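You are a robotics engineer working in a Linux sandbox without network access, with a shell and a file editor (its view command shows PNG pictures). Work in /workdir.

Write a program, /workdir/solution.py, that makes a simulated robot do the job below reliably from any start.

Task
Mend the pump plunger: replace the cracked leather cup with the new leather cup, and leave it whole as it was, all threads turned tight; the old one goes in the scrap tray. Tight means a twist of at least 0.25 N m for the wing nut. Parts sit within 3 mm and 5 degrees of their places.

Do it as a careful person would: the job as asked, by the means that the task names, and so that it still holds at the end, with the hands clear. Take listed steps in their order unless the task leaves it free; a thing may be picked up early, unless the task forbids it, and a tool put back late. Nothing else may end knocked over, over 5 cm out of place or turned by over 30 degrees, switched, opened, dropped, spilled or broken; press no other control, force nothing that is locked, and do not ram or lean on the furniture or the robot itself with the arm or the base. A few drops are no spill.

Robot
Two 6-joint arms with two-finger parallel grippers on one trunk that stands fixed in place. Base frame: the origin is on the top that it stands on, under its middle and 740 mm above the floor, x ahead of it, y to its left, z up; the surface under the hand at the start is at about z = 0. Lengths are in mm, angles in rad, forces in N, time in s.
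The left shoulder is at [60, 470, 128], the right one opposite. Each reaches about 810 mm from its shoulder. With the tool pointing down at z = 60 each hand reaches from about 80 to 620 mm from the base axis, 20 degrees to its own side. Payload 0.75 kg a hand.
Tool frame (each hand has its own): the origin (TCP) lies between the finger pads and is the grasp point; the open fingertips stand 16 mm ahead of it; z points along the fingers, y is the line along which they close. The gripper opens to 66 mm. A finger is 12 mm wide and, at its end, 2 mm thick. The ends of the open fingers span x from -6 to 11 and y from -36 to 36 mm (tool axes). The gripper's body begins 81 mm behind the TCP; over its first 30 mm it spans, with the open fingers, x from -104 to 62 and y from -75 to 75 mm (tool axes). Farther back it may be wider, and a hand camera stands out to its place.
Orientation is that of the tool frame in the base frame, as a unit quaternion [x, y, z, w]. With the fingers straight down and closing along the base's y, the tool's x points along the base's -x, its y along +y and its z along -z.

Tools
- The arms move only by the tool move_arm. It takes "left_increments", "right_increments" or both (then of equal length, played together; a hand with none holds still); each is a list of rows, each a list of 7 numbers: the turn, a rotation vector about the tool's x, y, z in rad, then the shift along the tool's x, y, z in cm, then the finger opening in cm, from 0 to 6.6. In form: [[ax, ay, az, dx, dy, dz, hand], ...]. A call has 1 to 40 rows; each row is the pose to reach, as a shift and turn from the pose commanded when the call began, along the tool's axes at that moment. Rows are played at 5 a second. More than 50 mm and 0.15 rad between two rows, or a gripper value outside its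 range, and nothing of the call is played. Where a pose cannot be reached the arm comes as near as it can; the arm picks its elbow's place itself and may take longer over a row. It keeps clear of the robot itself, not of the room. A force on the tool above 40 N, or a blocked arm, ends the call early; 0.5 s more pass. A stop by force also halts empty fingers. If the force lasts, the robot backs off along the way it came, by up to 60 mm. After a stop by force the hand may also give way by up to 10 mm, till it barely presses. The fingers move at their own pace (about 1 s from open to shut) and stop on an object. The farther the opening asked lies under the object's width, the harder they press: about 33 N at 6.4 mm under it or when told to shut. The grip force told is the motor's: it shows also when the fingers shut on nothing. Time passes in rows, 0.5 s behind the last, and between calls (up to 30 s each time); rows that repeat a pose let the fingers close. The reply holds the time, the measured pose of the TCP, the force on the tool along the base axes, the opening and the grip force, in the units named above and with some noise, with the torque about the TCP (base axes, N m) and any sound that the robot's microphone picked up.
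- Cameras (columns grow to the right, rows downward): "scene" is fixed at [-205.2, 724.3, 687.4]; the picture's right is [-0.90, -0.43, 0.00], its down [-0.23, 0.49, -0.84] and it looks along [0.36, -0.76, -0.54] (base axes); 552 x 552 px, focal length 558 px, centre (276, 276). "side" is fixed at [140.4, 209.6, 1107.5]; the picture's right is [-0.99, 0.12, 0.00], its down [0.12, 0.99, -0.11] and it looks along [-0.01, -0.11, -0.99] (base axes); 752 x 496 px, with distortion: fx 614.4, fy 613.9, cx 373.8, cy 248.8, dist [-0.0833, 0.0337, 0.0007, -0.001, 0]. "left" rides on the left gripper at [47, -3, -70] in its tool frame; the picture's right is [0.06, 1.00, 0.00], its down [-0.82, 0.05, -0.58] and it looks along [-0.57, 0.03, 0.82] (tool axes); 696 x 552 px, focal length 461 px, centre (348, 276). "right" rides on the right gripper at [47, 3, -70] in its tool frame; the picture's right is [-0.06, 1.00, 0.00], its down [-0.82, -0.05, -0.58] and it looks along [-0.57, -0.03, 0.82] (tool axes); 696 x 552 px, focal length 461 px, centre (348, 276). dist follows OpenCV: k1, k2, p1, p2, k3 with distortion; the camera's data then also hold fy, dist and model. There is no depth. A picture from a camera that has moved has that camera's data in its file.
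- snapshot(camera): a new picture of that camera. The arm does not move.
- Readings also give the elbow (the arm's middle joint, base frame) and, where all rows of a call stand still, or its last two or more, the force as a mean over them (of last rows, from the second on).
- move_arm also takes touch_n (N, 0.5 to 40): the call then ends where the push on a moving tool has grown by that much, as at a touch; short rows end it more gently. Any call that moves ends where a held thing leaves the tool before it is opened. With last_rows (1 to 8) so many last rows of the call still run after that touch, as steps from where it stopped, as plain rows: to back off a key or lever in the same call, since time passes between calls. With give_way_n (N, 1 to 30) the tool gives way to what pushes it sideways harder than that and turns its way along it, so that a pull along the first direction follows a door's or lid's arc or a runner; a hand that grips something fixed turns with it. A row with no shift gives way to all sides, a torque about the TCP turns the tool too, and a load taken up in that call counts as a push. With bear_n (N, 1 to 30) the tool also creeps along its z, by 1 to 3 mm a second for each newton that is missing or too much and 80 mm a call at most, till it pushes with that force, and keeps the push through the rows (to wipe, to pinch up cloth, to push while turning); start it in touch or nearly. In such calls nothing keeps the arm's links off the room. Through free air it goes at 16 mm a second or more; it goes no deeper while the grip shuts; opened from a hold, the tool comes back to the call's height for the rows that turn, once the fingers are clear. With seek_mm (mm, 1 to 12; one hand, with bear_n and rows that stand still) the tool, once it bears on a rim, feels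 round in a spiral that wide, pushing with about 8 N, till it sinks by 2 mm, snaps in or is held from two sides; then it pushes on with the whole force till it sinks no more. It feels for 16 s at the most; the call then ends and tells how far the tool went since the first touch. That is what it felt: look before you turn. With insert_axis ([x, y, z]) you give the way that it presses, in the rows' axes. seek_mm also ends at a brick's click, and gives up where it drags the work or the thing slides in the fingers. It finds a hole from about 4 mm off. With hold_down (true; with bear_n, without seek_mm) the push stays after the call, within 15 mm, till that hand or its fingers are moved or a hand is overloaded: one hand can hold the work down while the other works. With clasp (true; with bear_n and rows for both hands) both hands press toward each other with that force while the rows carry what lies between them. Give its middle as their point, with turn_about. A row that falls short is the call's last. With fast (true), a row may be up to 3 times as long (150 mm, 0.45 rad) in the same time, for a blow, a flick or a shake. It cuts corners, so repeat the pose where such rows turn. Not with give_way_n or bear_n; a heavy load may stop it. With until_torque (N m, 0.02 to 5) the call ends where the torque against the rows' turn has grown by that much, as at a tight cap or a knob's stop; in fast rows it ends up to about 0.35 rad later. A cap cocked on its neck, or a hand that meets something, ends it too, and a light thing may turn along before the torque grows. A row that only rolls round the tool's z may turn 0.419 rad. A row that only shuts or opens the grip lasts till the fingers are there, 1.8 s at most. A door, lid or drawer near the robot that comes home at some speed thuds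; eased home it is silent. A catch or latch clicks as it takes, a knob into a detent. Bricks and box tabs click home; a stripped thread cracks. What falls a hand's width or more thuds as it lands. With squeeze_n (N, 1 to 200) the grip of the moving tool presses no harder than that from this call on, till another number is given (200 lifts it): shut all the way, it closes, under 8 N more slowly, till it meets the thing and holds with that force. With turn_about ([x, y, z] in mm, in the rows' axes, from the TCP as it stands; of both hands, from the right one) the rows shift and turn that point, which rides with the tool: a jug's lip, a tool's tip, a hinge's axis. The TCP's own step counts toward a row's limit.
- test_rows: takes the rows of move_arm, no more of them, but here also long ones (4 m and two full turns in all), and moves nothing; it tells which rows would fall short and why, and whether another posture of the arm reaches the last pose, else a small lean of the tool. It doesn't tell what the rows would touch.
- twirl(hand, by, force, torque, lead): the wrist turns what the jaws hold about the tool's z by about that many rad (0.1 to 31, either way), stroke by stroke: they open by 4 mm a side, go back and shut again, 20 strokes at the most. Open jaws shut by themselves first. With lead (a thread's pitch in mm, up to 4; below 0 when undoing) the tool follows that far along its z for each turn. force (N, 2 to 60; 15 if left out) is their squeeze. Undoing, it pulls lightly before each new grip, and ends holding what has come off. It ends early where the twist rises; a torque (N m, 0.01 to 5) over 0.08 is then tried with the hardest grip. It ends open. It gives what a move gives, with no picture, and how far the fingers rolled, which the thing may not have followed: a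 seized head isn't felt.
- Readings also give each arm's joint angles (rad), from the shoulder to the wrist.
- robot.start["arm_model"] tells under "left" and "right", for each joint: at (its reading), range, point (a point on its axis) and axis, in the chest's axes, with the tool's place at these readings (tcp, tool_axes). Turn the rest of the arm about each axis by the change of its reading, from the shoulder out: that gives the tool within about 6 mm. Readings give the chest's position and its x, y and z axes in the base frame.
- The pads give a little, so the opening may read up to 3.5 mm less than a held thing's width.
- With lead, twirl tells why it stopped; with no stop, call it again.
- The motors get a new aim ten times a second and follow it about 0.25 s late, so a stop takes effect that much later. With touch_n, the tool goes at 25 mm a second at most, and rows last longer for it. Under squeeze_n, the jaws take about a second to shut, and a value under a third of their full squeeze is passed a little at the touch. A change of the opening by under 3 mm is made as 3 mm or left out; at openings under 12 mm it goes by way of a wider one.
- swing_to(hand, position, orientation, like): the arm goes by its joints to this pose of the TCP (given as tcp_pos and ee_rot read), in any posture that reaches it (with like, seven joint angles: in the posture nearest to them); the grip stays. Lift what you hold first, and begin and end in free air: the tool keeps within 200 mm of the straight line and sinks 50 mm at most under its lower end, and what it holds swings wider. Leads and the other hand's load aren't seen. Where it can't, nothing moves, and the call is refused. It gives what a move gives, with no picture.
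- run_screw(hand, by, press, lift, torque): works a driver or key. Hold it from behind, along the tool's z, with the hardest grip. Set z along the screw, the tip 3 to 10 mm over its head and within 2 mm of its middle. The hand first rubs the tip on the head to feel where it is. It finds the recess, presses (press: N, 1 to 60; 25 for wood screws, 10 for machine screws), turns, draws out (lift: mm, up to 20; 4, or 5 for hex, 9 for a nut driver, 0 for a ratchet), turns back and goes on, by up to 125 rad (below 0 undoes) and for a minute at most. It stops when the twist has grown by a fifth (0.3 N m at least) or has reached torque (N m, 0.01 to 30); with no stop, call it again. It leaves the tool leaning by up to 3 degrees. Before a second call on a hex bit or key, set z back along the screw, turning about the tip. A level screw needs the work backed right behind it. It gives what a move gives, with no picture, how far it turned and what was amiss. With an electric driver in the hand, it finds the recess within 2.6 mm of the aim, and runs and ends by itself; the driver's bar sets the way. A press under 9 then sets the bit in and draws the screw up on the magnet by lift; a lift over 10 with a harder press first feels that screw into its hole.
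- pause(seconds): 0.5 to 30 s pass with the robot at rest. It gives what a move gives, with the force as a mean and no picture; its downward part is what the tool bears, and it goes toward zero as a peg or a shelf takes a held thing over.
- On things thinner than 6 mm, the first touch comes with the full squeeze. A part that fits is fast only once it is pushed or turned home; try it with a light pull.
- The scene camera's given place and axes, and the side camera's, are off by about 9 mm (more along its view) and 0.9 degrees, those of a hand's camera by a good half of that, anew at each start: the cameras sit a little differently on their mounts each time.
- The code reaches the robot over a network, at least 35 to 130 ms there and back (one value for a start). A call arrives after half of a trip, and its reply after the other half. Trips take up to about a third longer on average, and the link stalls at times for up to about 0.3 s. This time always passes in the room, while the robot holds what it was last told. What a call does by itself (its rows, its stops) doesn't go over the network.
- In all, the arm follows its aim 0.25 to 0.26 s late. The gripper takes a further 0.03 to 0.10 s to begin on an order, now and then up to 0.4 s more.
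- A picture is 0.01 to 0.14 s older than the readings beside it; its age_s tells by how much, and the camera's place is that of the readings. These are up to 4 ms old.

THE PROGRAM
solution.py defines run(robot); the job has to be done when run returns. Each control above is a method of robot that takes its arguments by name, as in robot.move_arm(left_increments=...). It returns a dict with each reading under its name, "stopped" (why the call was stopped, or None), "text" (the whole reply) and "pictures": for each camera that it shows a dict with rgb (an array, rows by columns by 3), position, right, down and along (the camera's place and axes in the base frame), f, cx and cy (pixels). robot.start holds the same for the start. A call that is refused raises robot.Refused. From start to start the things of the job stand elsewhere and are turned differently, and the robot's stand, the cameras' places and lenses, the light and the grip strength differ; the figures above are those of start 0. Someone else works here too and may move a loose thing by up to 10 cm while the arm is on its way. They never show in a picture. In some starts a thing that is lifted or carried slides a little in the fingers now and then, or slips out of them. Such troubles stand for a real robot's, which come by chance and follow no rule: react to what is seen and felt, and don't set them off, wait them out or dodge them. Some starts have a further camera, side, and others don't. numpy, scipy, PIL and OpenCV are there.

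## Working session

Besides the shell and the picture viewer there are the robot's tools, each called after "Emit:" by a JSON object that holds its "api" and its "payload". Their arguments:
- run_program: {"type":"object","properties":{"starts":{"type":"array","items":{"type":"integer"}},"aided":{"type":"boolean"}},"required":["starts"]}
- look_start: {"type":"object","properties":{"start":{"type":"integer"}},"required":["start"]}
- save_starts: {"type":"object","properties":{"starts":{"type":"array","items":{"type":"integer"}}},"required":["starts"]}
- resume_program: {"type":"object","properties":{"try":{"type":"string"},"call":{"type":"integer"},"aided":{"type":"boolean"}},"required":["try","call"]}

Start 0 reads:
clock: 0.0
left_tcp_pos: [267.4, 109.4, 325.1]
left_ee_rot: [0.002, 1.0, 0.007, -0.003]
left_ft_force: [-0.1, -0.4, -0.2]
left_moment: [0.04, 0.05, 0.0]
left_opening: 66.0
left_grasp_force: 0.1
left_joint angles: [1.051, 0.309, 0.0, 0.815, -0.002, 2.032, 1.045]
left_elbow: [133.9, 340.9, 396.0]
right_tcp_pos: [266.0, -111.3, 325.6]
right_ee_rot: [-0.002, 1.0, -0.006, -0.003]
right_ft_force: [0.1, 0.0, -0.3]
right_moment: [-0.02, -0.01, -0.01]
right_opening: 66.0
right_grasp_force: 0.1
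right_joint angles: [1.051, 0.297, 0.0, 0.834, -0.002, 2.025, 1.045]
right_elbow: [131.8, -344.0, 397.2]
chest position: [0.1, -0.1, 127.9]
chest axes: [[1.0, -0.0002, 0.0], [0.0002, 1.0, 0.0], [0.0, 0.0, 1.0]]
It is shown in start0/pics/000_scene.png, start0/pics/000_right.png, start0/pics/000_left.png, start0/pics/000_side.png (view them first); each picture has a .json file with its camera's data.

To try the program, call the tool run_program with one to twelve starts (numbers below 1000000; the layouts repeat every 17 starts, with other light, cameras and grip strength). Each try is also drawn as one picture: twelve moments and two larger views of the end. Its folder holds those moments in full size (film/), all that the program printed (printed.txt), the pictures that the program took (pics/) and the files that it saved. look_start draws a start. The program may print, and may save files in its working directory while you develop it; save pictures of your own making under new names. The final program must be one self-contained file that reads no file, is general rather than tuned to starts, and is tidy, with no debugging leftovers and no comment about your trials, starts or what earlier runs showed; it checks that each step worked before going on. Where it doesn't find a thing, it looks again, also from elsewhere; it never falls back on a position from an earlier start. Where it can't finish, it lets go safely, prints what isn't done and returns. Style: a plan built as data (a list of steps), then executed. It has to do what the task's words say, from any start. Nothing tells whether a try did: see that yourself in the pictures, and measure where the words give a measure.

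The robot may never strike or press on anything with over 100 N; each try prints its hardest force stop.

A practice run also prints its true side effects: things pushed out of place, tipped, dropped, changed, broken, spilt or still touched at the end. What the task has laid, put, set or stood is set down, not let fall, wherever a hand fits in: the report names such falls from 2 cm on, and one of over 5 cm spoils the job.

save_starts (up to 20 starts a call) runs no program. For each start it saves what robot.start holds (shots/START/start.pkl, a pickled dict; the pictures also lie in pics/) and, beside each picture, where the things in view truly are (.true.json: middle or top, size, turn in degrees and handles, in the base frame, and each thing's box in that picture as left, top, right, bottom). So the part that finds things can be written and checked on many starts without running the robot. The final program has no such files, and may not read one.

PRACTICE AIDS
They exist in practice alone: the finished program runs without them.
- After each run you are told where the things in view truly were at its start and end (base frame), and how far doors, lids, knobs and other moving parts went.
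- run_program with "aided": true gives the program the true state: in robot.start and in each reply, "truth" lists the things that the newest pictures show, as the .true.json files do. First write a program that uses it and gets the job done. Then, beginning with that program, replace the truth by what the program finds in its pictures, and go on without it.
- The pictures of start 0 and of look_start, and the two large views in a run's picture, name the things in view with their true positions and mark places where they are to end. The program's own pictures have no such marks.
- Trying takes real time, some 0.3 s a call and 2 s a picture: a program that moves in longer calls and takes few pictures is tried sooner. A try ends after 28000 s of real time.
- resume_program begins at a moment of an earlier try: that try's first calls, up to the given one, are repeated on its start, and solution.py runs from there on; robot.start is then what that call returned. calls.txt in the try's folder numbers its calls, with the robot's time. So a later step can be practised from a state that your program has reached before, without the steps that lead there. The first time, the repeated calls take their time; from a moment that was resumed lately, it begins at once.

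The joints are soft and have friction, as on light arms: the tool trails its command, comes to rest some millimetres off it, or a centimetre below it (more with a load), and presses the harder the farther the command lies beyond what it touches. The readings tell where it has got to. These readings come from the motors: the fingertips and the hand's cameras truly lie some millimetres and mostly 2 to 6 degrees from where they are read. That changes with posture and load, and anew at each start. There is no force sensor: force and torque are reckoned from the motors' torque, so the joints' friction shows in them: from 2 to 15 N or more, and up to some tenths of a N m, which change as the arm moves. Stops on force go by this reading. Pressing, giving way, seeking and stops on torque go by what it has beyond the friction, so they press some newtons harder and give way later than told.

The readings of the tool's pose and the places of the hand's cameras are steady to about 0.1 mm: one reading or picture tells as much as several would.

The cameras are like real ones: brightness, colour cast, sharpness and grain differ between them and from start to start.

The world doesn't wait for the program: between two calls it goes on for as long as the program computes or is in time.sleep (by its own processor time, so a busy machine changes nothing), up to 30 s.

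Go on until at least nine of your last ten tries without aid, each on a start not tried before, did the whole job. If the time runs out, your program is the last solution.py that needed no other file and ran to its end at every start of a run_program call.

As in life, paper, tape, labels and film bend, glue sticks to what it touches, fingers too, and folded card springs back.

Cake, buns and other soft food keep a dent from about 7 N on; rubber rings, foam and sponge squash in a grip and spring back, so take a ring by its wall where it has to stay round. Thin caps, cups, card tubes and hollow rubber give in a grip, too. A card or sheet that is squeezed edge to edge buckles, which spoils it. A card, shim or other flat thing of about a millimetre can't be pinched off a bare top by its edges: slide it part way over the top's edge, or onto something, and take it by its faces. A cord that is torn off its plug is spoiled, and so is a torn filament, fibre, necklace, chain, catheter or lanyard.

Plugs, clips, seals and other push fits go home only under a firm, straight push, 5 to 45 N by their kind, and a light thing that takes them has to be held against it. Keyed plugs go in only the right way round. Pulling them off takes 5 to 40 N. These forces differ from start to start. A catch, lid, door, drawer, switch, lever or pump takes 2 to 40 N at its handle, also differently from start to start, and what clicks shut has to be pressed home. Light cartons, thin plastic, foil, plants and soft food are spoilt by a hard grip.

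```bash
cd /workdir; ls -laR . | head -60; cat start0/pics/*.json; nproc; free -g; python3 -c "import numpy, scipy, cv2, sys; print(sys.version, numpy.__version__, scipy.__version__, cv2.__version__)"
```

```text
.:
total 16
drwxr-xr-x  4 agent agent 4096 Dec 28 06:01 .
drwxr-xr-x 22 root  root  4096 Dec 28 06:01 ..
drwxr-xr-x  2 agent agent 4096 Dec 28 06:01 pics
drwxr-xr-x  3 agent agent 4096 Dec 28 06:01 start0

./pics:
total 8
drwxr-xr-x 2 agent agent 4096 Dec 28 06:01 .
drwxr-xr-x 4 agent agent 4096 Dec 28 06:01 ..

./start0:
total 12
drwxr-xr-x 3 agent agent 4096 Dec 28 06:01 .
drwxr-xr-x 4 agent agent 4096 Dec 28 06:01 ..
drwxr-xr-x 2 agent agent 4096 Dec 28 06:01 pics

./start0/pics:
total 1788
drwxr-xr-x 2 agent agent   4096 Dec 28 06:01 .
drwxr-xr-x 3 agent agent   4096 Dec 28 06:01 ..
-rw-r--r-- 1 agent agent    192 Jan  1  1970 000_left.json
-rw-r--r-- 1 agent agent 409427 Jan  1  1970 000_left.png
-rw-r--r-- 1 agent agent    197 Jan  1  1970 000_right.json
-rw-r--r-- 1 agent agent 410012 Jan  1  1970 000_right.png
-rw-r--r-- 1 agent agent    196 Jan  1  1970 000_scene.json
-rw-r--r-- 1 agent agent 505278 Jan  1  1970 000_scene.png
-rw-r--r-- 1 agent agent    272 Jan  1  1970 000_side.json
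-rw-r--r-- 1 agent agent 471680 Jan  1  1970 000_side.png
{"position": [220.0, 106.4, 395.1], "right": [-0.057, 0.9983, 0.0153], "down": [0.8193, 0.038, 0.572], "along": [0.5704, 0.0452, -0.8201], "f": 461.4, "cx": 348.0, "cy": 276.0, "age_s": 0.044}{"position": [219.0, -107.8, 396.4], "right": [0.0565, 0.9984, -0.011], "down": [0.8196, -0.0402, 0.5715], "along": [0.5701, -0.0413, -0.8206], "f": 461.4, "cx": 348.0, "cy": 276.0, "age_s": 0.025}{"position": [-205.2, 724.3, 687.4], "right": [-0.9036, -0.4284, 0.0], "down": [-0.2319, 0.489, -0.8409], "along": [0.3602, -0.7598, -0.5412], "f": 558.5, "cx": 276.0, "cy": 276.0, "age_s": 0.032}{"position": [140.4, 209.6, 1107.5], "right": [-0.9923, 0.1237, 0.0], "down": [0.1229, 0.9859, -0.1133], "along": [-0.014, -0.1124, -0.9936], "f": 614.4, "cx": 373.8, "cy": 248.8, "fy": 613.9, "dist": [-0.0833, 0.0337, 0.0007, -0.001, 0], "model": "radial", "age_s": 0.04}2
               total        used        free      shared  buff/cache   available
Mem:               3           0           3           0           0           3
Swap:              0           0           0
3.13.15 (main, Aug  5 2026, 12:25:43) [GCC 15.3.0] 2.3.5 1.16.1 4.12.0
```

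View /workdir/start0/pics/000_scene.png

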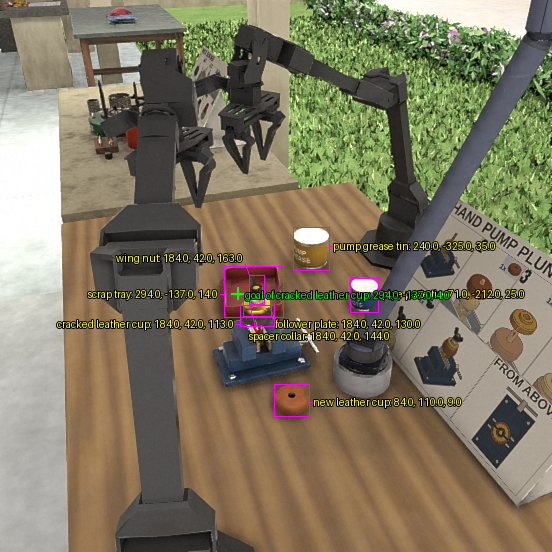

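View /workdir/start0/pics/000_right.png

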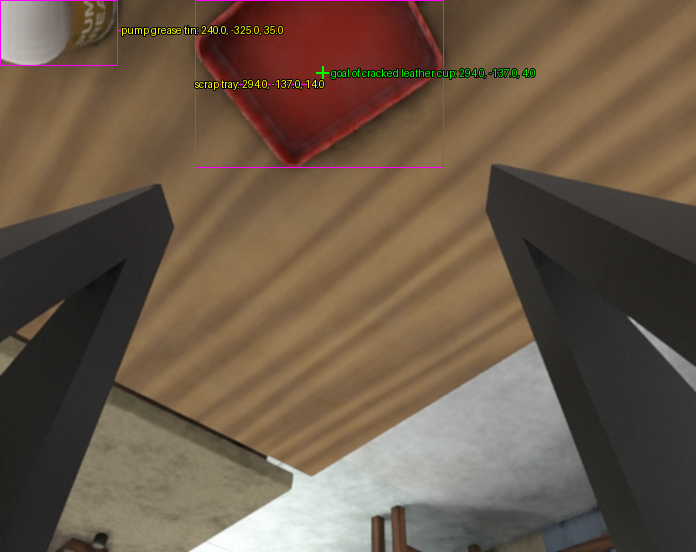

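View /workdir/start0/pics/000_left.png

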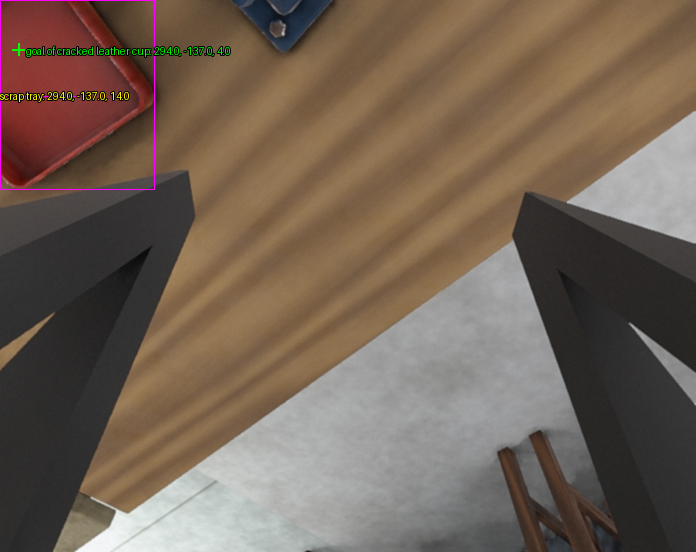

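View /workdir/start0/pics/000_side.png

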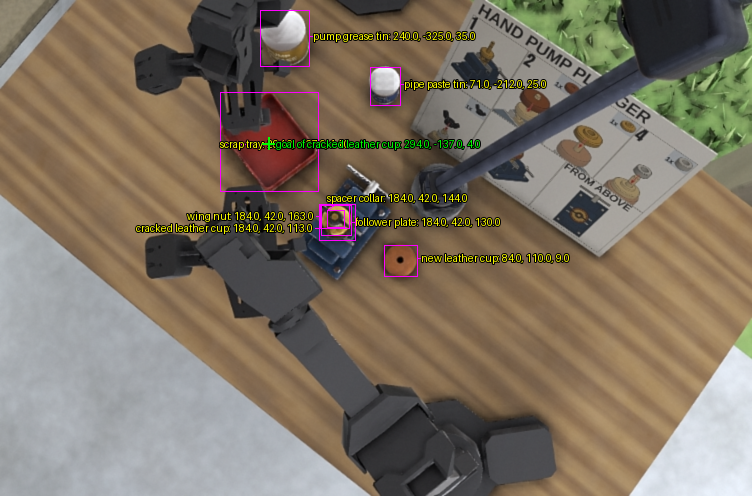

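Emit:
{"api": "save_starts", "payload": {"starts": [0,1,2,3,4,5,6,7,8,9,10,11,12,13,14,15,16]}}

```text
shots/0: start.pkl, pics/000_scene.true.json, pics/000_right.true.json, pics/000_left.true.json, pics/000_side.true.json
shots/1: start.pkl, pics/000_scene.true.json, pics/000_right.true.json, pics/000_left.true.json, pics/000_side.true.json
shots/2: start.pkl, pics/000_scene.true.json, pics/000_right.true.json, pics/000_left.true.json, pics/000_side.true.json
shots/3: start.pkl, pics/000_scene.true.json, pics/000_right.true.json, pics/000_left.true.json, pics/000_side.true.json
shots/4: start.pkl, pics/000_scene.true.json, pics/000_right.true.json, pics/000_left.true.json, pics/000_side.true.json
shots/5: start.pkl, pics/000_scene.true.json, pics/000_right.true.json, pics/000_left.true.json, pics/000_side.true.json
shots/6: start.pkl, pics/000_scene.true.json, pics/000_right.true.json, pics/000_left.true.json, pics/000_side.true.json
shots/7: start.pkl, pics/000_scene.true.json, pics/000_right.true.json, pics/000_left.true.json, pics/000_side.true.json
shots/8: start.pkl, pics/000_scene.true.json, pics/000_right.true.json, pics/000_left.true.json, pics/000_side.true.json
shots/9: start.pkl, pics/000_scene.true.json, pics/000_right.true.json, pics/000_left.true.json, pics/000_side.true.json
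shots/10: start.pkl, pics/000_scene.true.json, pics/000_right.true.json, pics/000_left.true.json, pics/000_side.true.json
shots/11: start.pkl, pics/000_scene.true.json, pics/000_right.true.json, pics/000_left.true.json, pics/000_side.true.json
shots/12: start.pkl, pics/000_scene.true.json, pics/000_right.true.json, pics/000_left.true.json, pics/000_side.true.json
shots/13: start.pkl, pics/000_scene.true.json, pics/000_right.true.json, pics/000_left.true.json, pics/000_side.true.json
shots/14: start.pkl, pics/000_scene.true.json, pics/000_right.true.json, pics/000_left.true.json, pics/000_side.true.json
shots/15: start.pkl, pics/000_scene.true.json, pics/000_right.true.json, pics/000_left.true.json, pics/000_side.true.json
shots/16: start.pkl, pics/000_scene.true.json, pics/000_right.true.json, pics/000_left.true.json, pics/000_side.true.json
```

```bash
cd /workdir; ls shots/0 shots/0/pics shots/1/pics; cat shots/0/pics/000_scene.true.json; echo; cat shots/0/pics/000_side.true.json; python3 -c "
import pickle
s=pickle.load(open('shots/0/start.pkl','rb'))
for k,v in s.items():
    if k=='pictures':
        for c,p in v.items(): print(c,{a:(b if a!='rgb' else b.shape) for a,b in p.items()})
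    else: print(k,v)
"
```

```text
shots/0:
pics
start.pkl

shots/0/pics:
000_left.json
000_left.png
000_left.true.json
000_right.json
000_right.png
000_right.true.json
000_scene.json
000_scene.png
000_scene.true.json
000_side.json
000_side.png
000_side.true.json

shots/1/pics:
000_left.json
000_left.png
000_left.true.json
000_right.json
000_right.png
000_right.true.json
000_scene.json
000_scene.png
000_scene.true.json
000_side.json
000_side.png
000_side.true.json
{"time_s": 0.0, "things": [{"name": "new leather cup", "centre": [84.0, 110.0, 9.0], "size": [58.0, 58.0, 18.0], "yaw": 133.0, "tilt": 0, "foot_top_z": [0.0, 18.0], "box": [274, 384, 309, 416]}, {"name": "follower plate", "centre": [184.0, 42.0, 130.0], "size": [48.0, 48.0, 16.0], "yaw": 135.0, "tilt": 0, "foot_top_z": [122.0, 138.0], "box": [243, 297, 271, 316]}, {"name": "spacer collar", "centre": [184.0, 42.0, 144.0], "size": [26.0, 26.0, 12.0], "yaw": 135.0, "tilt": 0, "foot_top_z": [138.0, 150.0], "box": [249, 293, 264, 304]}, {"name": "wing nut", "centre": [184.0, 42.0, 163.0], "size": [55.0, 24.0, 26.0], "yaw": 135.0, "tilt": 0, "foot_top_z": [150.0, 176.0], "box": [249, 275, 264, 299]}, {"name": "cracked leather cup", "centre": [184.0, 42.0, 113.0], "size": [58.0, 58.0, 18.0], "yaw": 135.0, "tilt": 0, "foot_top_z": [104.0, 122.0], "box": [240, 305, 274, 326]}, {"name": "scrap", "top": [294.0, -137.0, 4.0], "size": [144.0, 114.0], "yaw": 121.0}, {"name": "scrap tray", "centre": [294.0, -137.0, 14.0], "size": [150.0, 120.0, 28.0], "yaw": 121.0, "tilt": 0, "foot_top_z": [0.0, 28.0], "box": [224, 266, 283, 317]}, {"name": "pump grease tin", "centre": [240.0, -325.0, 35.0], "size": [81.0, 81.0, 70.0], "yaw": 155.0, "tilt": 0, "foot_top_z": [0.0, 70.0], "box": [293, 227, 329, 270]}, {"name": "pipe paste tin",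 "centre": [71.0, -212.0, 25.0], "size": [55.0, 55.0, 50.0], "yaw": 155.0, "tilt": 0, "foot_top_z": [0.0, 50.0], "box": [350, 278, 378, 312]}]}
{"time_s": 0.0, "things": [{"name": "new leather cup", "centre": [84.0, 110.0, 9.0], "size": [58.0, 58.0, 18.0], "yaw": 133.0, "tilt": 0, "foot_top_z": [0.0, 18.0], "box": [384, 245, 417, 276]}, {"name": "follower plate", "centre": [184.0, 42.0, 130.0], "size": [48.0, 48.0, 16.0], "yaw": 135.0, "tilt": 0, "foot_top_z": [122.0, 138.0], "box": [321, 205, 351, 235]}, {"name": "spacer collar", "centre": [184.0, 42.0, 144.0], "size": [26.0, 26.0, 12.0], "yaw": 135.0, "tilt": 0, "foot_top_z": [138.0, 150.0], "box": [327, 210, 344, 227]}, {"name": "wing nut", "centre": [184.0, 42.0, 163.0], "size": [55.0, 24.0, 26.0], "yaw": 135.0, "tilt": 0, "foot_top_z": [150.0, 176.0], "box": [320, 204, 349, 228]}, {"name": "cracked leather cup", "centre": [184.0, 42.0, 113.0], "size": [58.0, 58.0, 18.0], "yaw": 135.0, "tilt": 0, "foot_top_z": [104.0, 122.0], "box": [319, 204, 355, 240]}, {"name": "scrap", "top": [294.0, -137.0, 4.0], "size": [144.0, 114.0], "yaw": 121.0}, {"name": "scrap tray", "centre": [294.0, -137.0, 14.0], "size": [150.0, 120.0, 28.0], "yaw": 121.0, "tilt": 0, "foot_top_z": [0.0, 28.0], "box": [220, 92, 318, 191]}, {"name": "pump grease tin", "centre": [240.0, -325.0, 35.0], "size": [81.0, 81.0, 70.0], "yaw": 155.0, "tilt": 0, "foot_top_z": [0.0, 70.0], "box": [260, 10, 309, 66]}, {"name": "pipe paste tin", "centre": [71.0, -212.0, 25.0], "size": [55.0, 55.0, 50.0], "yaw": 155.0, "tilt": 0, "foot_top_z": [0.0, 50.0], "box": [370, 67, 400, 105]}]}stopped None
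text clock: 0.0
left_tcp_pos: [267.4, 109.4, 325.1]
left_ee_rot: [0.002, 1.0, 0.007, -0.003]
left_ft_force: [-0.1, -0.4, -0.2]
left_moment: [0.04, 0.05, 0.0]
left_opening: 66.0
left_grasp_force: 0.1
left_joint angles: [1.051, 0.309, 0.0, 0.815, -0.002, 2.032, 1.045]
left_elbow: [133.9, 340.9, 396.0]
right_tcp_pos: [266.0, -111.3, 325.6]
right_ee_rot: [-0.002, 1.0, -0.006, -0.003]
right_ft_force: [0.1, 0.0, -0.3]
right_moment: [-0.02, -0.01, -0.01]
right_opening: 66.0
right_grasp_force: 0.1
right_joint angles: [1.051, 0.297, 0.0, 0.834, -0.002, 2.025, 1.045]
right_elbow: [131.8, -344.0, 397.2]
chest position: [0.1, -0.1, 127.9]
chest axes: [[1.0, -0.0002, 0.0], [0.0002, 1.0, 0.0], [0.0, 0.0, 1.0]]
clock 0.0
left_tcp_pos [267.4, 109.4, 325.1]
left_ee_rot [0.002, 1.0, 0.007, -0.003]
left_ft_force [-0.1, -0.4, -0.2]
left_moment [0.04, 0.05, 0.0]
left_opening 66.0
left_grasp_force 0.1
left_joint angles [1.051, 0.309, 0.0, 0.815, -0.002, 2.032, 1.045]
left_elbow [133.9, 340.9, 396.0]
right_tcp_pos [266.0, -111.3, 325.6]
right_ee_rot [-0.002, 1.0, -0.006, -0.003]
right_ft_force [0.1, 0.0, -0.3]
right_moment [-0.02, -0.01, -0.01]
right_opening 66.0
right_grasp_force 0.1
right_joint angles [1.051, 0.297, 0.0, 0.834, -0.002, 2.025, 1.045]
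right_elbow [131.8, -344.0, 397.2]
chest position [0.1, -0.1, 127.9]
chest axes [[1.0, -0.0002, 0.0], [0.0002, 1.0, 0.0], [0.0, 0.0, 1.0]]
scene {'position': array([-205.2,  724.3,  687.4]), 'right': array([-0.9036, -0.4284,  0.    ]), 'down': array([-0.2319,  0.489 , -0.8409]), 'along': array([ 0.3602, -0.7598, -0.5412]), 'f': 558.5, 'cx': 276.0, 'cy': 276.0, 'age_s': 0.032, 'rgb': (552, 552, 3)}
right {'position': array([ 219. , -107.8,  396.4]), 'right': array([ 0.0565,  0.9984, -0.011 ]), 'down': array([ 0.8196, -0.0402,  0.5715]), 'along': array([ 0.5701, -0.0413, -0.8206]), 'f': 461.4, 'cx': 348.0, 'cy': 276.0, 'age_s': 0.025, 'rgb': (552, 696, 3)}
left {'position': array([220. , 106.4, 395.1]), 'right': array([-0.057 ,  0.9983,  0.0153]), 'down': array([0.8193, 0.038 , 0.572 ]), 'along': array([ 0.5704,  0.0452, -0.8201]), 'f': 461.4, 'cx': 348.0, 'cy': 276.0, 'age_s': 0.044, 'rgb': (552, 696, 3)}
side {'position': array([ 140.4,  209.6, 1107.5]), 'right': array([-0.9923,  0.1237,  0.    ]), 'down': array([ 0.1229,  0.9859, -0.1133]), 'along': array([-0.014 , -0.1124, -0.9936]), 'f': 614.4, 'cx': 373.8, 'cy': 248.8, 'fy': 613.9, 'dist': array([-0.0833,  0.0337,  0.0007, -0.001 ,  0.    ]), 'model': 'radial', 'age_s': 0.04, 'rgb': (496, 752, 3)}
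arm_model {'left': {'at': [1.05016, 0.3098, 0.00017, 0.81542, -0.00244, 2.03087, 1.04528], 'range': [[-3.05433, 3.05433], [-1.81514, 1.22173], [0.0, 0.0], [0.03491, 3.10669], [-3.05433, 3.05433], [-1.8326, 2.19911], [-3.05433, 3.05433]], 'point': [[60.0, 470.0, -48.0], [60.0, 470.0, 0.0], [60.0, 470.0, 0.0], [133.7, 341.5, 267.6], [223.5, 184.9, 353.8], [268.3, 106.6, 396.9], [267.8, 108.0, 292.2]], 'axis': [[0.0, 0.0, -1.0], [0.8675, 0.4974, 0.0], [0.0, 0.0, 0.0], [0.8675, 0.4974, 0.0], [-0.4488, 0.7828, -0.431], [0.867, 0.4983, 0.0022], [0.0052, -0.0136, 0.9999]], 'slides': [False, False, False, False, False, False, False], 'tcp': [267.4, 109.3, 197.2], 'tool_axes': [[-1.0, 0.003, 0.0045], [0.0031, 0.9999, 0.0136], [-0.0044, 0.0136, -0.9999]]}, 'right': {'at': [1.05034, 0.2974, 0.0, 0.83357, -0.00105, 2.02406, 1.04615], 'range': [[-3.05433, 3.05433], [-1.81514, 1.22173], [0.0, 0.0], [0.03491, 3.10669], [-3.05433, 3.05433], [-1.8326, 2.19911], [-3.05433, 3.05433]], 'point': [[60.0, -470.0, -48.0], [60.0, -470.0, 0.0], [60.0, -470.0, 0.0], [132.0, -344.3, 269.4], [222.0, -187.3, 354.6], [267.0, -108.8, 397.2], [266.4, -110.1, 292.4]], 'axis': [[0.0, 0.0, 1.0], [-0.8676, 0.4973, 0.0], [0.0, 0.0, 0.0], [-0.8676, 0.4973, 0.0], [0.4499, 0.785, 0.4259], [-0.8674, 0.4977, -0.0009], [-0.0059, -0.0121, -0.9999]], 'slides': [False, False, False, False, False, False, False], 'tcp': [265.9, -111.3, 197.5], 'tool_axes': [[-1.0, -0.0029, 0.0051], [-0.0029, 0.9999, -0.0121], [-0.0051, -0.0121, -0.9999]]}}
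```

```bash
cd /workdir; cat > /tmp/t.py <<'E'
import pickle, json, glob, numpy as np
from PIL import Image
for i in range(17):
    s=pickle.load(open(f'shots/{i}/start.pkl','rb'))
    th={}
    for f in glob.glob(f'shots/{i}/pics/*.true.json'):
        for t in json.load(open(f))['things']: th[t['name']]=t
    print('==',i, list(s['pictures']), s['left_tcp_pos'], s['right_tcp_pos'], s['chest position'], s['arm_model']['left']['point'][1])
    for c,p in s['pictures'].items():
        print('   cam',c,p['position'],p['along'],p['f'],p['rgb'].shape, p.get('dist'))
    for n,t in th.items():
        print('   ',n,t.get('centre',t.get('top')),t['size'],t['yaw'])
E
python3 /tmp/t.py
```

```text
== 0 ['scene', 'right', 'left', 'side'] [267.4, 109.4, 325.1] [266.0, -111.3, 325.6] [0.1, -0.1, 127.9] [60.0, 470.0, 0.0]
   cam scene [-205.2  724.3  687.4] [ 0.3602 -0.7598 -0.5412] 558.5 (552, 552, 3) None
   cam right [ 219.  -107.8  396.4] [ 0.5701 -0.0413 -0.8206] 461.4 (552, 696, 3) None
   cam left [220.  106.4 395.1] [ 0.5704  0.0452 -0.8201] 461.4 (552, 696, 3) None
   cam side [ 140.4  209.6 1107.5] [-0.014  -0.1124 -0.9936] 614.4 (496, 752, 3) [-0.0833  0.0337  0.0007 -0.001   0.    ]
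    new leather cup [84.0, 110.0, 9.0] [58.0, 58.0, 18.0] 133.0
    follower plate [184.0, 42.0, 130.0] [48.0, 48.0, 16.0] 135.0
    spacer collar [184.0, 42.0, 144.0] [26.0, 26.0, 12.0] 135.0
    wing nut [184.0, 42.0, 163.0] [55.0, 24.0, 26.0] 135.0
    cracked leather cup [184.0, 42.0, 113.0] [58.0, 58.0, 18.0] 135.0
    scrap [294.0, -137.0, 4.0] [144.0, 114.0] 121.0
    scrap tray [294.0, -137.0, 14.0] [150.0, 120.0, 28.0] 121.0
    pump grease tin [240.0, -325.0, 35.0] [81.0, 81.0, 70.0] 155.0
    pipe paste tin [71.0, -212.0, 25.0] [55.0, 55.0, 50.0] 155.0
== 1 ['scene', 'right', 'left', 'side'] [271.8, 97.7, 324.9] [267.8, -107.3, 325.1] [-0.0, 0.1, 127.8] [60.0, 470.0, 0.0]
   cam scene [773.9  83.1 915.3] [-0.6247  0.0391 -0.7799] 709.8 (552, 552, 3) None
   cam right [ 220.9 -103.6  395.7] [ 0.5709 -0.0433 -0.8199] 461.4 (552, 696, 3) None
   cam left [225.4  95.3 395.1] [ 0.5698  0.0413 -0.8208] 461.4 (552, 696, 3) None
   cam side [ 182.1  469.8 1066.7] [-0.034  -0.3982 -0.9167] 614.4 (496, 752, 3) [-0.0833  0.0337  0.0007 -0.001   0.    ]
    new leather cup [100.0, 168.0, 9.0] [58.0, 58.0, 18.0] -20.0
    follower plate [184.0, -28.0, 130.0] [48.0, 48.0, 16.0] 135.0
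    spacer collar [184.0, -28.0, 144.0] [26.0, 26.0, 12.0] 135.0
    wing nut [184.0, -28.0, 163.0] [55.0, 24.0, 26.0] 135.0
    cracked leather cup [184.0, -28.0, 113.0] [58.0, 58.0, 18.0] 135.0
    scrap [365.0, -41.0, 4.0] [144.0, 114.0] 142.0
    scrap tray [365.0, -41.0, 14.0] [150.0, 120.0, 28.0] 142.0
    pipe paste tin [71.0, -283.0, 25.0] [55.0, 55.0, 50.0] 155.0
    pump grease tin [240.0, -396.0, 35.0] [81.0, 81.0, 70.0] 155.0
== 2 ['scene', 'right', 'left', 'side'] [330.2, 343.4, 326.1] [300.7, -469.9, 325.3] [-0.0, 0.0, 128.1] [60.0, 470.0, 0.0]
   cam scene [-655.6  351.4  770.1] [ 0.7028 -0.2703 -0.658 ] 560.8 (552, 552, 3) None
   cam right [ 254.1 -467.1  396.4] [ 0.5655 -0.0291 -0.8243] 461.4 (552, 696, 3) None
   cam left [283.8 339.5 396.5] [ 0.5635  0.0383 -0.8252] 461.4 (552, 696, 3) None
   cam side [ 123.4  950.3 1159.9] [-0.052  -0.6282 -0.7763] 614.4 (496, 752, 3) [-0.0833  0.0337  0.0007 -0.001   0.    ]
    new leather cup [105.0, 339.0, 9.0] [58.0, 58.0, 18.0] -173.0
    follower plate [160.0, 100.0, 130.0] [48.0, 48.0, 16.0] 90.0
    spacer collar [160.0, 100.0, 144.0] [26.0, 26.0, 12.0] 90.0
    wing nut [160.0, 100.0, 163.0] [55.0, 24.0, 26.0] 90.0
    cracked leather cup [160.0, 100.0, 113.0] [58.0, 58.0, 18.0] 90.0
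    scrap [206.0, -122.0, 4.0] [144.0, 114.0] 53.0
== 3 ['scene', 'right', 'left', 'side'] [272.8, 317.7, 349.7] [300.7, -470.1, 325.3] [0.1, -0.0, 128.0] [60.0, 470.0, 0.0]
   cam scene [-462.9   64.1  890.6] [ 0.6836 -0.0241 -0.7294] 418.0 (552, 552, 3) None
   cam right [ 254.  -467.6  396.3] [ 0.565  -0.0345 -0.8244] 461.4 (552, 696, 3) None
   cam left [225.6 314.4 420. ] [ 0.5673  0.0392 -0.8226] 461.4 (552, 696, 3) None
   cam side [-141.4 -348.1 1425.5] [ 0.1696  0.3658 -0.9151] 614.4 (496, 752, 3) [-0.0833  0.0337  0.0007 -0.001   0.    ]
    new leather cup [144.0, 72.0, 9.0] [58.0, 58.0, 18.0] 70.0
    follower plate [170.0, 184.0, 130.0] [48.0, 48.0, 16.0] -135.0
    spacer collar [170.0, 184.0, 144.0] [26.0, 26.0, 12.0] -135.0
    wing nut [170.0, 184.0, 163.0] [55.0, 24.0, 26.0] -135.0
    cracked leather cup [170.0, 184.0, 113.0] [58.0, 58.0, 18.0] -135.0
    scrap [268.0, 295.0, 4.0] [144.0, 114.0] -136.0
    scrap tray [268.0, 295.0, 14.0] [150.0, 120.0, 28.0] -136.0
    pump grease tin [537.0, 240.0, 35.0] [81.0, 81.0, 70.0] -115.0
    pipe paste tin [424.0, 71.0, 25.0] [55.0, 55.0, 50.0] -115.0
    leaflet [201.0, -118.0, 133.0] [420.0, 193.0, 265.0] -140.0
== 4 ['scene', 'right', 'left', 'side'] [265.8, 113.0, 324.6] [266.4, -111.0, 325.6] [0.2, 0.0, 127.9] [60.0, 470.0, 0.0]
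   cam scene [-15.2 580.3 886. ] [ 0.2351 -0.6305 -0.7397] 524.5 (552, 552, 3) None
   cam right [ 219.4 -107.4  396.2] [ 0.5718 -0.0427 -0.8193] 461.4 (552, 696, 3) None
   cam left [219.8 110.  395.1] [ 0.5689  0.0428 -0.8214] 461.4 (552, 696, 3) None
   cam side [ 643.6    6.8 1353.9] [-0.3579  0.0163 -0.9336] 614.4 (496, 752, 3) [-0.0833  0.0337  0.0007 -0.001   0.    ]
    new leather cup [95.0, 64.0, 9.0] [58.0, 58.0, 18.0] -125.0
    follower plate [184.0, -28.0, 130.0] [48.0, 48.0, 16.0] 135.0
    spacer collar [184.0, -28.0, 144.0] [26.0, 26.0, 12.0] 135.0
    wing nut [184.0, -28.0, 163.0] [55.0, 24.0, 26.0] 135.0
    cracked leather cup [184.0, -28.0, 113.0] [58.0, 58.0, 18.0] 135.0
    scrap [343.0, -11.0, 4.0] [144.0, 114.0] 104.0
    scrap tray [343.0, -11.0, 14.0] [150.0, 120.0, 28.0] 104.0
    pipe paste tin [71.0, -283.0, 25.0] [55.0, 55.0, 50.0] 155.0
    pump grease tin [240.0, -396.0, 35.0] [81.0, 81.0, 70.0] 155.0
== 5 ['scene', 'right', 'left', 'side'] [300.7, 469.6, 325.3] [275.3, -222.1, 326.5] [-0.1, 0.0, 128.2] [60.0, 470.0, 0.0]
   cam scene [1104.   -37.3 1153.5] [-0.6456  0.1359 -0.7515] 758.3 (552, 552, 3) None
   cam right [ 228.2 -218.4  397.7] [ 0.5691 -0.0393 -0.8213] 461.4 (552, 696, 3) None
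   cam left [254.9 467.6 395.4] [ 0.565   0.0369 -0.8243] 461.4 (552, 696, 3) None
   cam side [ 323.9  336.9 1093.4] [-0.1212 -0.368  -0.9219] 614.4 (496, 752, 3) [-0.0833  0.0337  0.0007 -0.001   0.    ]
    new leather cup [253.0, -188.0, 9.0] [58.0, 58.0, 18.0] 72.0
    follower plate [219.0, -64.0, 130.0] [48.0, 48.0, 16.0] 135.0
    spacer collar [219.0, -64.0, 144.0] [26.0, 26.0, 12.0] 135.0
    wing nut [219.0, -64.0, 163.0] [55.0, 24.0, 26.0] 135.0
    cracked leather cup [219.0, -64.0, 113.0] [58.0, 58.0, 18.0] 135.0
    scrap [387.0, -88.0, 4.0] [144.0, 114.0] 165.0
    pump grease tin [276.0, -431.0, 35.0] [81.0, 81.0, 70.0] 155.0
    pipe paste tin [106.0, -318.0, 25.0] [55.0, 55.0, 50.0] 155.0
    scrap tray [387.0, -88.0, 14.0] [150.0, 120.0, 28.0] 165.0
== 6 ['scene', 'right', 'left', 'side'] [295.1, 296.5, 326.6] [300.8, -469.7, 325.1] [0.1, -0.1, 128.0] [60.0, 470.0, 0.0]
   cam scene [1023.9 -710.5 1068.9] [-0.6048  0.4984 -0.6211] 758.3 (552, 552, 3) None
   cam right [ 254.1 -466.8  396.1] [ 0.5663 -0.0363 -0.8235] 461.4 (552, 696, 3) None
   cam left [249.1 293.9 396.9] [ 0.5679  0.0381 -0.8223] 461.4 (552, 696, 3) None
   cam side [ 685.5  112.7 1508.8] [-0.3364 -0.091  -0.9373] 614.4 (496, 752, 3) [-0.0833  0.0337  0.0007 -0.001   0.    ]
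    new leather cup [134.0, 239.0, 9.0] [58.0, 58.0, 18.0] -130.0
    follower plate [160.0, 100.0, 130.0] [48.0, 48.0, 16.0] 90.0
    spacer collar [160.0, 100.0, 144.0] [26.0, 26.0, 12.0] 90.0
    wing nut [160.0, 100.0, 163.0] [55.0, 24.0, 26.0] 90.0
    cracked leather cup [160.0, 100.0, 113.0] [58.0, 58.0, 18.0] 90.0
    scrap [263.0, -130.0, 4.0] [144.0, 114.0] 52.0
== 7 ['scene', 'right', 'left', 'side'] [273.8, 91.7, 325.2] [258.8, -128.3, 325.3] [0.0, -0.0, 128.1] [60.0, 470.0, 0.0]
   cam scene [-49.8 584.5 920.6] [ 0.1804 -0.6065 -0.7744] 592.0 (552, 552, 3) None
   cam right [ 211.9 -124.8  396.1] [ 0.5686 -0.0407 -0.8216] 461.4 (552, 696, 3) None
   cam left [227.9  88.1 395. ] [ 0.5691  0.0444 -0.821 ] 461.4 (552, 696, 3) None
   cam side [ 164.2  243.9 1488.1] [-0.0011 -0.1549 -0.9879] 614.4 (496, 752, 3) [-0.0833  0.0337  0.0007 -0.001   0.    ]
    new leather cup [101.0, 184.0, 9.0] [58.0, 58.0, 18.0] -39.0
    follower plate [184.0, -28.0, 130.0] [48.0, 48.0, 16.0] 135.0
    spacer collar [184.0, -28.0, 144.0] [26.0, 26.0, 12.0] 135.0
    wing nut [184.0, -28.0, 163.0] [55.0, 24.0, 26.0] 135.0
    cracked leather cup [184.0, -28.0, 113.0] [58.0, 58.0, 18.0] 135.0
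    scrap [345.0, -232.0, 4.0] [144.0, 114.0] 113.0
    scrap tray [345.0, -232.0, 14.0] [150.0, 120.0, 28.0] 113.0
    pipe paste tin [71.0, -283.0, 25.0] [55.0, 55.0, 50.0] 155.0
    pump grease tin [240.0, -396.0, 35.0] [81.0, 81.0, 70.0] 155.0
== 8 ['scene', 'right', 'left', 'side'] [300.7, 470.6, 325.0] [301.0, -470.6, 324.8] [0.0, -0.2, 128.1] [60.0, 470.0, 0.0]
   cam scene [1069.5 -141.1  730. ] [-0.8124  0.1165 -0.5713] 419.7 (552, 552, 3) None
   cam right [ 254.4 -467.5  396.1] [ 0.5657 -0.0345 -0.8239] 461.4 (552, 696, 3) None
   cam left [254.7 466.9 395.2] [ 0.564   0.0345 -0.825 ] 461.4 (552, 696, 3) None
   cam side [ 305.8  339.4 1103.5] [-0.0762 -0.4401 -0.8947] 526.0 (496, 752, 3) [-0.0833  0.0337  0.0007 -0.001   0.    ]
    new leather cup [341.0, 15.0, 9.0] [58.0, 58.0, 18.0] 102.0
    follower plate [255.0, -99.0, 130.0] [48.0, 48.0, 16.0] 135.0
    spacer collar [255.0, -99.0, 144.0] [26.0, 26.0, 12.0] 135.0
    wing nut [255.0, -99.0, 163.0] [55.0, 24.0, 26.0] 135.0
    cracked leather cup [255.0, -99.0, 113.0] [58.0, 58.0, 18.0] 135.0
    scrap [440.0, -185.0, 4.0] [144.0, 114.0] 151.0
    pump grease tin [311.0, -467.0, 35.0] [81.0, 81.0, 70.0] 155.0
    pipe paste tin [141.0, -354.0, 25.0] [55.0, 55.0, 50.0] 155.0
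    scrap tray [440.0, -185.0, 14.0] [150.0, 120.0, 28.0] 151.0
== 9 ['scene', 'right', 'left', 'side'] [300.7, 470.0, 324.9] [282.7, -212.2, 325.7] [0.0, -0.1, 128.1] [60.0, 470.0, 0.0]
   cam scene [932.9  52.8 953.2] [-0.6541  0.0085 -0.7563] 480.9 (552, 552, 3) None
   cam right [ 236.  -208.9  396.6] [ 0.5681 -0.0406 -0.8219] 461.4 (552, 696, 3) None
   cam left [253.6 466.5 395.4] [ 0.5649  0.0349 -0.8244] 461.4 (552, 696, 3) None
   cam side [ 693.7 -258.4 1467.5] [-0.2558  0.1692 -0.9518] 614.4 (496, 752, 3) [-0.0833  0.0337  0.0007 -0.001   0.    ]
    new leather cup [458.0, -53.0, 9.0] [58.0, 58.0, 18.0] 63.0
    follower plate [184.0, -42.0, 130.0] [48.0, 48.0, 16.0] 45.0
    spacer collar [184.0, -42.0, 144.0] [26.0, 26.0, 12.0] 45.0
    wing nut [184.0, -42.0, 163.0] [55.0, 24.0, 26.0] 45.0
    cracked leather cup [184.0, -42.0, 113.0] [58.0, 58.0, 18.0] 45.0
    scrap [66.0, -196.0, 4.0] [144.0, 114.0] 65.0
    leaflet [170.0, 238.0, 133.0] [420.0, 193.0, 265.0] 38.0
    scrap tray [66.0, -196.0, 14.0] [150.0, 120.0, 28.0] 65.0
== 10 ['scene', 'right', 'left', 'side'] [300.3, 470.6, 325.4] [294.0, -297.9, 326.4] [-0.0, -0.1, 128.0] [60.0, 470.0, 0.0]
   cam scene [1474.3   97.6 1360.1] [-0.7255 -0.035  -0.6873] 758.3 (552, 552, 3) None
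   cam right [ 247.3 -294.5  397.4] [ 0.5678 -0.04   -0.8222] 461.4 (552, 696, 3) None
   cam left [254.5 467.9 395.6] [ 0.5658  0.0359 -0.8238] 461.4 (552, 696, 3) None
   cam side [ 180.1  111.3 1135.1] [ 0.1683 -0.1416 -0.9755] 614.4 (496, 752, 3) [-0.0833  0.0337  0.0007 -0.001   0.    ]
    new leather cup [309.0, 31.0, 9.0] [58.0, 58.0, 18.0] -127.0
    follower plate [184.0, -42.0, 130.0] [48.0, 48.0, 16.0] 45.0
    spacer collar [184.0, -42.0, 144.0] [26.0, 26.0, 12.0] 45.0
    wing nut [184.0, -42.0, 163.0] [55.0, 24.0, 26.0] 45.0
    cracked leather cup [184.0, -42.0, 113.0] [58.0, 58.0, 18.0] 45.0
    scrap [90.0, -226.0, 4.0] [144.0, 114.0] 55.0
    leaflet [266.0, 323.0, 133.0] [420.0, 193.0, 265.0] 41.0
    scrap tray [90.0, -226.0, 14.0] [150.0, 120.0, 28.0] 55.0
== 11 ['scene', 'right', 'left', 'side'] [276.0, 84.8, 325.1] [256.1, -133.8, 325.4] [-0.1, -0.1, 128.0] [60.0, 470.0, 0.0]
   cam scene [-41.1 514.9 861.8] [ 0.2877 -0.5994 -0.747 ] 575.6 (552, 552, 3) None
   cam right [ 209.4 -130.3  396.4] [ 0.5685 -0.0407 -0.8217] 461.4 (552, 696, 3) None
   cam left [228.8  80.4 395.2] [ 0.5684  0.044  -0.8216] 461.4 (552, 696, 3) None
   cam side [ 559.1  296.2 1367.7] [-0.2651 -0.2437 -0.9329] 614.4 (496, 752, 3) [-0.0833  0.0337  0.0007 -0.001   0.    ]
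    new leather cup [113.0, 76.0, 9.0] [58.0, 58.0, 18.0] -123.0
    follower plate [255.0, -28.0, 130.0] [48.0, 48.0, 16.0] 135.0
    spacer collar [255.0, -28.0, 144.0] [26.0, 26.0, 12.0] 135.0
    wing nut [255.0, -28.0, 163.0] [55.0, 24.0, 26.0] 135.0
    cracked leather cup [255.0, -28.0, 113.0] [58.0, 58.0, 18.0] 135.0
    scrap [357.0, -174.0, 4.0] [144.0, 114.0] 101.0
    scrap tray [357.0, -174.0, 14.0] [150.0, 120.0, 28.0] 101.0
    pipe paste tin [141.0, -283.0, 25.0] [55.0, 55.0, 50.0] 155.0
    pump grease tin [311.0, -396.0, 35.0] [81.0, 81.0, 70.0] 155.0
    leaflet [-98.0, -143.0, 133.0] [420.0, 193.0, 265.0] 134.0
== 12 ['scene', 'right', 'left', 'side'] [262.8, 120.7, 325.3] [257.7, -130.2, 325.2] [0.0, 0.1, 127.9] [60.0, 470.0, 0.0]
   cam scene [1200.4  203.4 1071.1] [-0.733  -0.0833 -0.6752] 758.3 (552, 552, 3) None
   cam right [ 210.8 -126.7  396.1] [ 0.5677 -0.0416 -0.8222] 461.4 (552, 696, 3) None
   cam left [215.6 118.1 395.4] [ 0.5686  0.043  -0.8215] 461.4 (552, 696, 3) None
   cam side [ 293.4  280.6 1151.8] [-0.0822 -0.1447 -0.9861] 576.0 (496, 752, 3) [-0.0833  0.0337  0.0007 -0.001   0.    ]
    new leather cup [259.0, 164.0, 9.0] [58.0, 58.0, 18.0] -46.0
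    follower plate [184.0, -28.0, 130.0] [48.0, 48.0, 16.0] 135.0
    spacer collar [184.0, -28.0, 144.0] [26.0, 26.0, 12.0] 135.0
    wing nut [184.0, -28.0, 163.0] [55.0, 24.0, 26.0] 135.0
    cracked leather cup [184.0, -28.0, 113.0] [58.0, 58.0, 18.0] 135.0
    scrap [417.0, -66.0, 4.0] [144.0, 114.0] 144.0
    scrap tray [417.0, -66.0, 14.0] [150.0, 120.0, 28.0] 144.0
    pipe paste tin [71.0, -283.0, 25.0] [55.0, 55.0, 50.0] 155.0
    pump grease tin [240.0, -396.0, 35.0] [81.0, 81.0, 70.0] 155.0
== 13 ['scene', 'right', 'left', 'side'] [300.6, 470.2, 325.1] [280.3, -310.4, 326.6] [0.0, 0.0, 128.0] [60.0, 470.0, 0.0]
   cam scene [ 423.6 -974.1  755.1] [-0.0844  0.7878 -0.6101] 758.3 (552, 552, 3) None
   cam right [ 233.8 -307.3  397.5] [ 0.5656 -0.0377 -0.8238] 461.4 (552, 696, 3) None
   cam left [254.7 466.8 395.2] [ 0.5639  0.0354 -0.8251] 461.4 (552, 696, 3) None
   cam side [ 527.1   20.2 1223.5] [-0.2466 -0.3154 -0.9164] 614.4 (496, 752, 3) [-0.0833  0.0337  0.0007 -0.001   0.    ]
    new leather cup [384.0, -306.0, 9.0] [58.0, 58.0, 18.0] -121.0
    follower plate [240.0, -255.0, 130.0] [48.0, 48.0, 16.0] -45.0
    spacer collar [240.0, -255.0, 144.0] [26.0, 26.0, 12.0] -45.0
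    wing nut [240.0, -255.0, 163.0] [55.0, 24.0, 26.0] -45.0
    cracked leather cup [240.0, -255.0, 113.0] [58.0, 58.0, 18.0] -45.0
    scrap [104.0, -140.0, 4.0] [144.0, 114.0] -33.0
    leaflet [589.0, -224.0, 133.0] [420.0, 193.0, 265.0] -59.0
    scrap tray [104.0, -140.0, 14.0] [150.0, 120.0, 28.0] -33.0
    pipe paste tin [354.0, 0.0, 25.0] [55.0, 55.0, 50.0] -25.0
== 14 ['scene', 'right', 'left', 'side'] [300.6, 469.8, 325.1] [274.4, -223.1, 326.3] [-0.1, -0.0, 127.9] [60.0, 470.0, 0.0]
   cam scene [892.9  11.6 905.9] [-0.6951  0.0152 -0.7188] 418.3 (552, 552, 3) None
   cam right [ 227.7 -220.1  397.2] [ 0.569  -0.0421 -0.8213] 461.4 (552, 696, 3) None
   cam left [253.3 466.7 395.5] [ 0.5649  0.0359 -0.8244] 461.4 (552, 696, 3) None
   cam side [ 677.2 -306.8 1400.4] [-0.326   0.2269 -0.9177] 614.4 (496, 752, 3) [-0.0833  0.0337  0.0007 -0.001   0.    ]
    new leather cup [337.0, 23.0, 9.0] [58.0, 58.0, 18.0] 149.0
    follower plate [184.0, -42.0, 130.0] [48.0, 48.0, 16.0] 45.0
    spacer collar [184.0, -42.0, 144.0] [26.0, 26.0, 12.0] 45.0
    wing nut [184.0, -42.0, 163.0] [55.0, 24.0, 26.0] 45.0
    cracked leather cup [184.0, -42.0, 113.0] [58.0, 58.0, 18.0] 45.0
    scrap [106.0, -244.0, 4.0] [144.0, 114.0] 85.0
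    leaflet [205.0, 251.0, 133.0] [420.0, 193.0, 265.0] 31.0
    scrap tray [106.0, -244.0, 14.0] [150.0, 120.0, 28.0] 85.0
== 15 ['scene', 'right', 'left', 'side'] [277.1, 81.1, 324.8] [265.6, -113.2, 325.1] [0.1, 0.0, 128.0] [60.0, 470.0, 0.0]
   cam scene [-385.5  709.1 1111.1] [ 0.4361 -0.5122 -0.7399] 758.3 (552, 552, 3) None
   cam right [ 218.9 -109.4  395.8] [ 0.5717 -0.0442 -0.8192] 461.4 (552, 696, 3) None
   cam left [230.6  76.3 395. ] [ 0.5694  0.0421 -0.821 ] 461.4 (552, 696, 3) None
   cam side [1061.6  -44.8  392.7] [-0.9667  0.1254 -0.2233] 564.1 (496, 752, 3) [-0.0833  0.0337  0.0007 -0.001   0.    ]
    new leather cup [202.0, 96.0, 9.0] [58.0, 58.0, 18.0] 10.0
    follower plate [184.0, -28.0, 130.0] [48.0, 48.0, 16.0] 135.0
    spacer collar [184.0, -28.0, 144.0] [26.0, 26.0, 12.0] 135.0
    wing nut [184.0, -28.0, 163.0] [55.0, 24.0, 26.0] 135.0
    cracked leather cup [184.0, -28.0, 113.0] [58.0, 58.0, 18.0] 135.0
    scrap [359.0, -87.0, 4.0] [144.0, 114.0] 131.0
    scrap tray [359.0, -87.0, 14.0] [150.0, 120.0, 28.0] 131.0
    pipe paste tin [71.0, -283.0, 25.0] [55.0, 55.0, 50.0] 155.0
    pump grease tin [240.0, -396.0, 35.0] [81.0, 81.0, 70.0] 155.0
== 16 ['scene', 'right', 'left', 'side'] [300.4, 470.0, 324.8] [324.7, -438.5, 326.6] [-0.0, 0.0, 127.9] [60.0, 470.0, 0.0]
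   cam scene [  67.  -565.4  987.9] [ 0.2271  0.4735 -0.851 ] 671.3 (552, 552, 3) None
   cam right [ 278.3 -435.5  397.6] [ 0.5649 -0.036  -0.8243] 461.4 (552, 696, 3) None
   cam left [254.3 466.3 395.1] [ 0.5635  0.035  -0.8254] 461.4 (552, 696, 3) None
   cam side [ 555.2 -219.3 1126.6] [-0.2242  0.1649 -0.9605] 614.4 (496, 752, 3) [-0.0833  0.0337  0.0007 -0.001   0.    ]
    new leather cup [294.0, -166.0, 9.0] [58.0, 58.0, 18.0] 106.0
    follower plate [184.0, -42.0, 130.0] [48.0, 48.0, 16.0] 45.0
    spacer collar [184.0, -42.0, 144.0] [26.0, 26.0, 12.0] 45.0
    wing nut [184.0, -42.0, 163.0] [55.0, 24.0, 26.0] 45.0
    cracked leather cup [184.0, -42.0, 113.0] [58.0, 58.0, 18.0] 45.0
    scrap [133.0, -263.0, 4.0] [144.0, 114.0] 5.0
    leaflet [255.0, 277.0, 133.0] [420.0, 193.0, 265.0] 32.0
    scrap tray [133.0, -263.0, 14.0] [150.0, 120.0, 28.0] 5.0
```

```bash
cd /workdir; mkdir -p v; cat > /tmp/t2.py <<'E'
import pickle, json, glob, numpy as np
from PIL import Image
ims=[]
for i in range(17):
    s=pickle.load(open(f'shots/{i}/start.pkl','rb'))
    ims.append(Image.fromarray(s['pictures']['scene']['rgb']))
for k in range(3):
    W=Image.new('RGB',(552*3,552*2))
    for j,im in enumerate(ims[k*6:k*6+6]):
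        W.paste(im.resize((552,552)),(552*(j%3),552*(j//3)))
    W.save(f'v/scenes{k}.png')
E
python3 /tmp/t2.py
```

```text
(no output)
```

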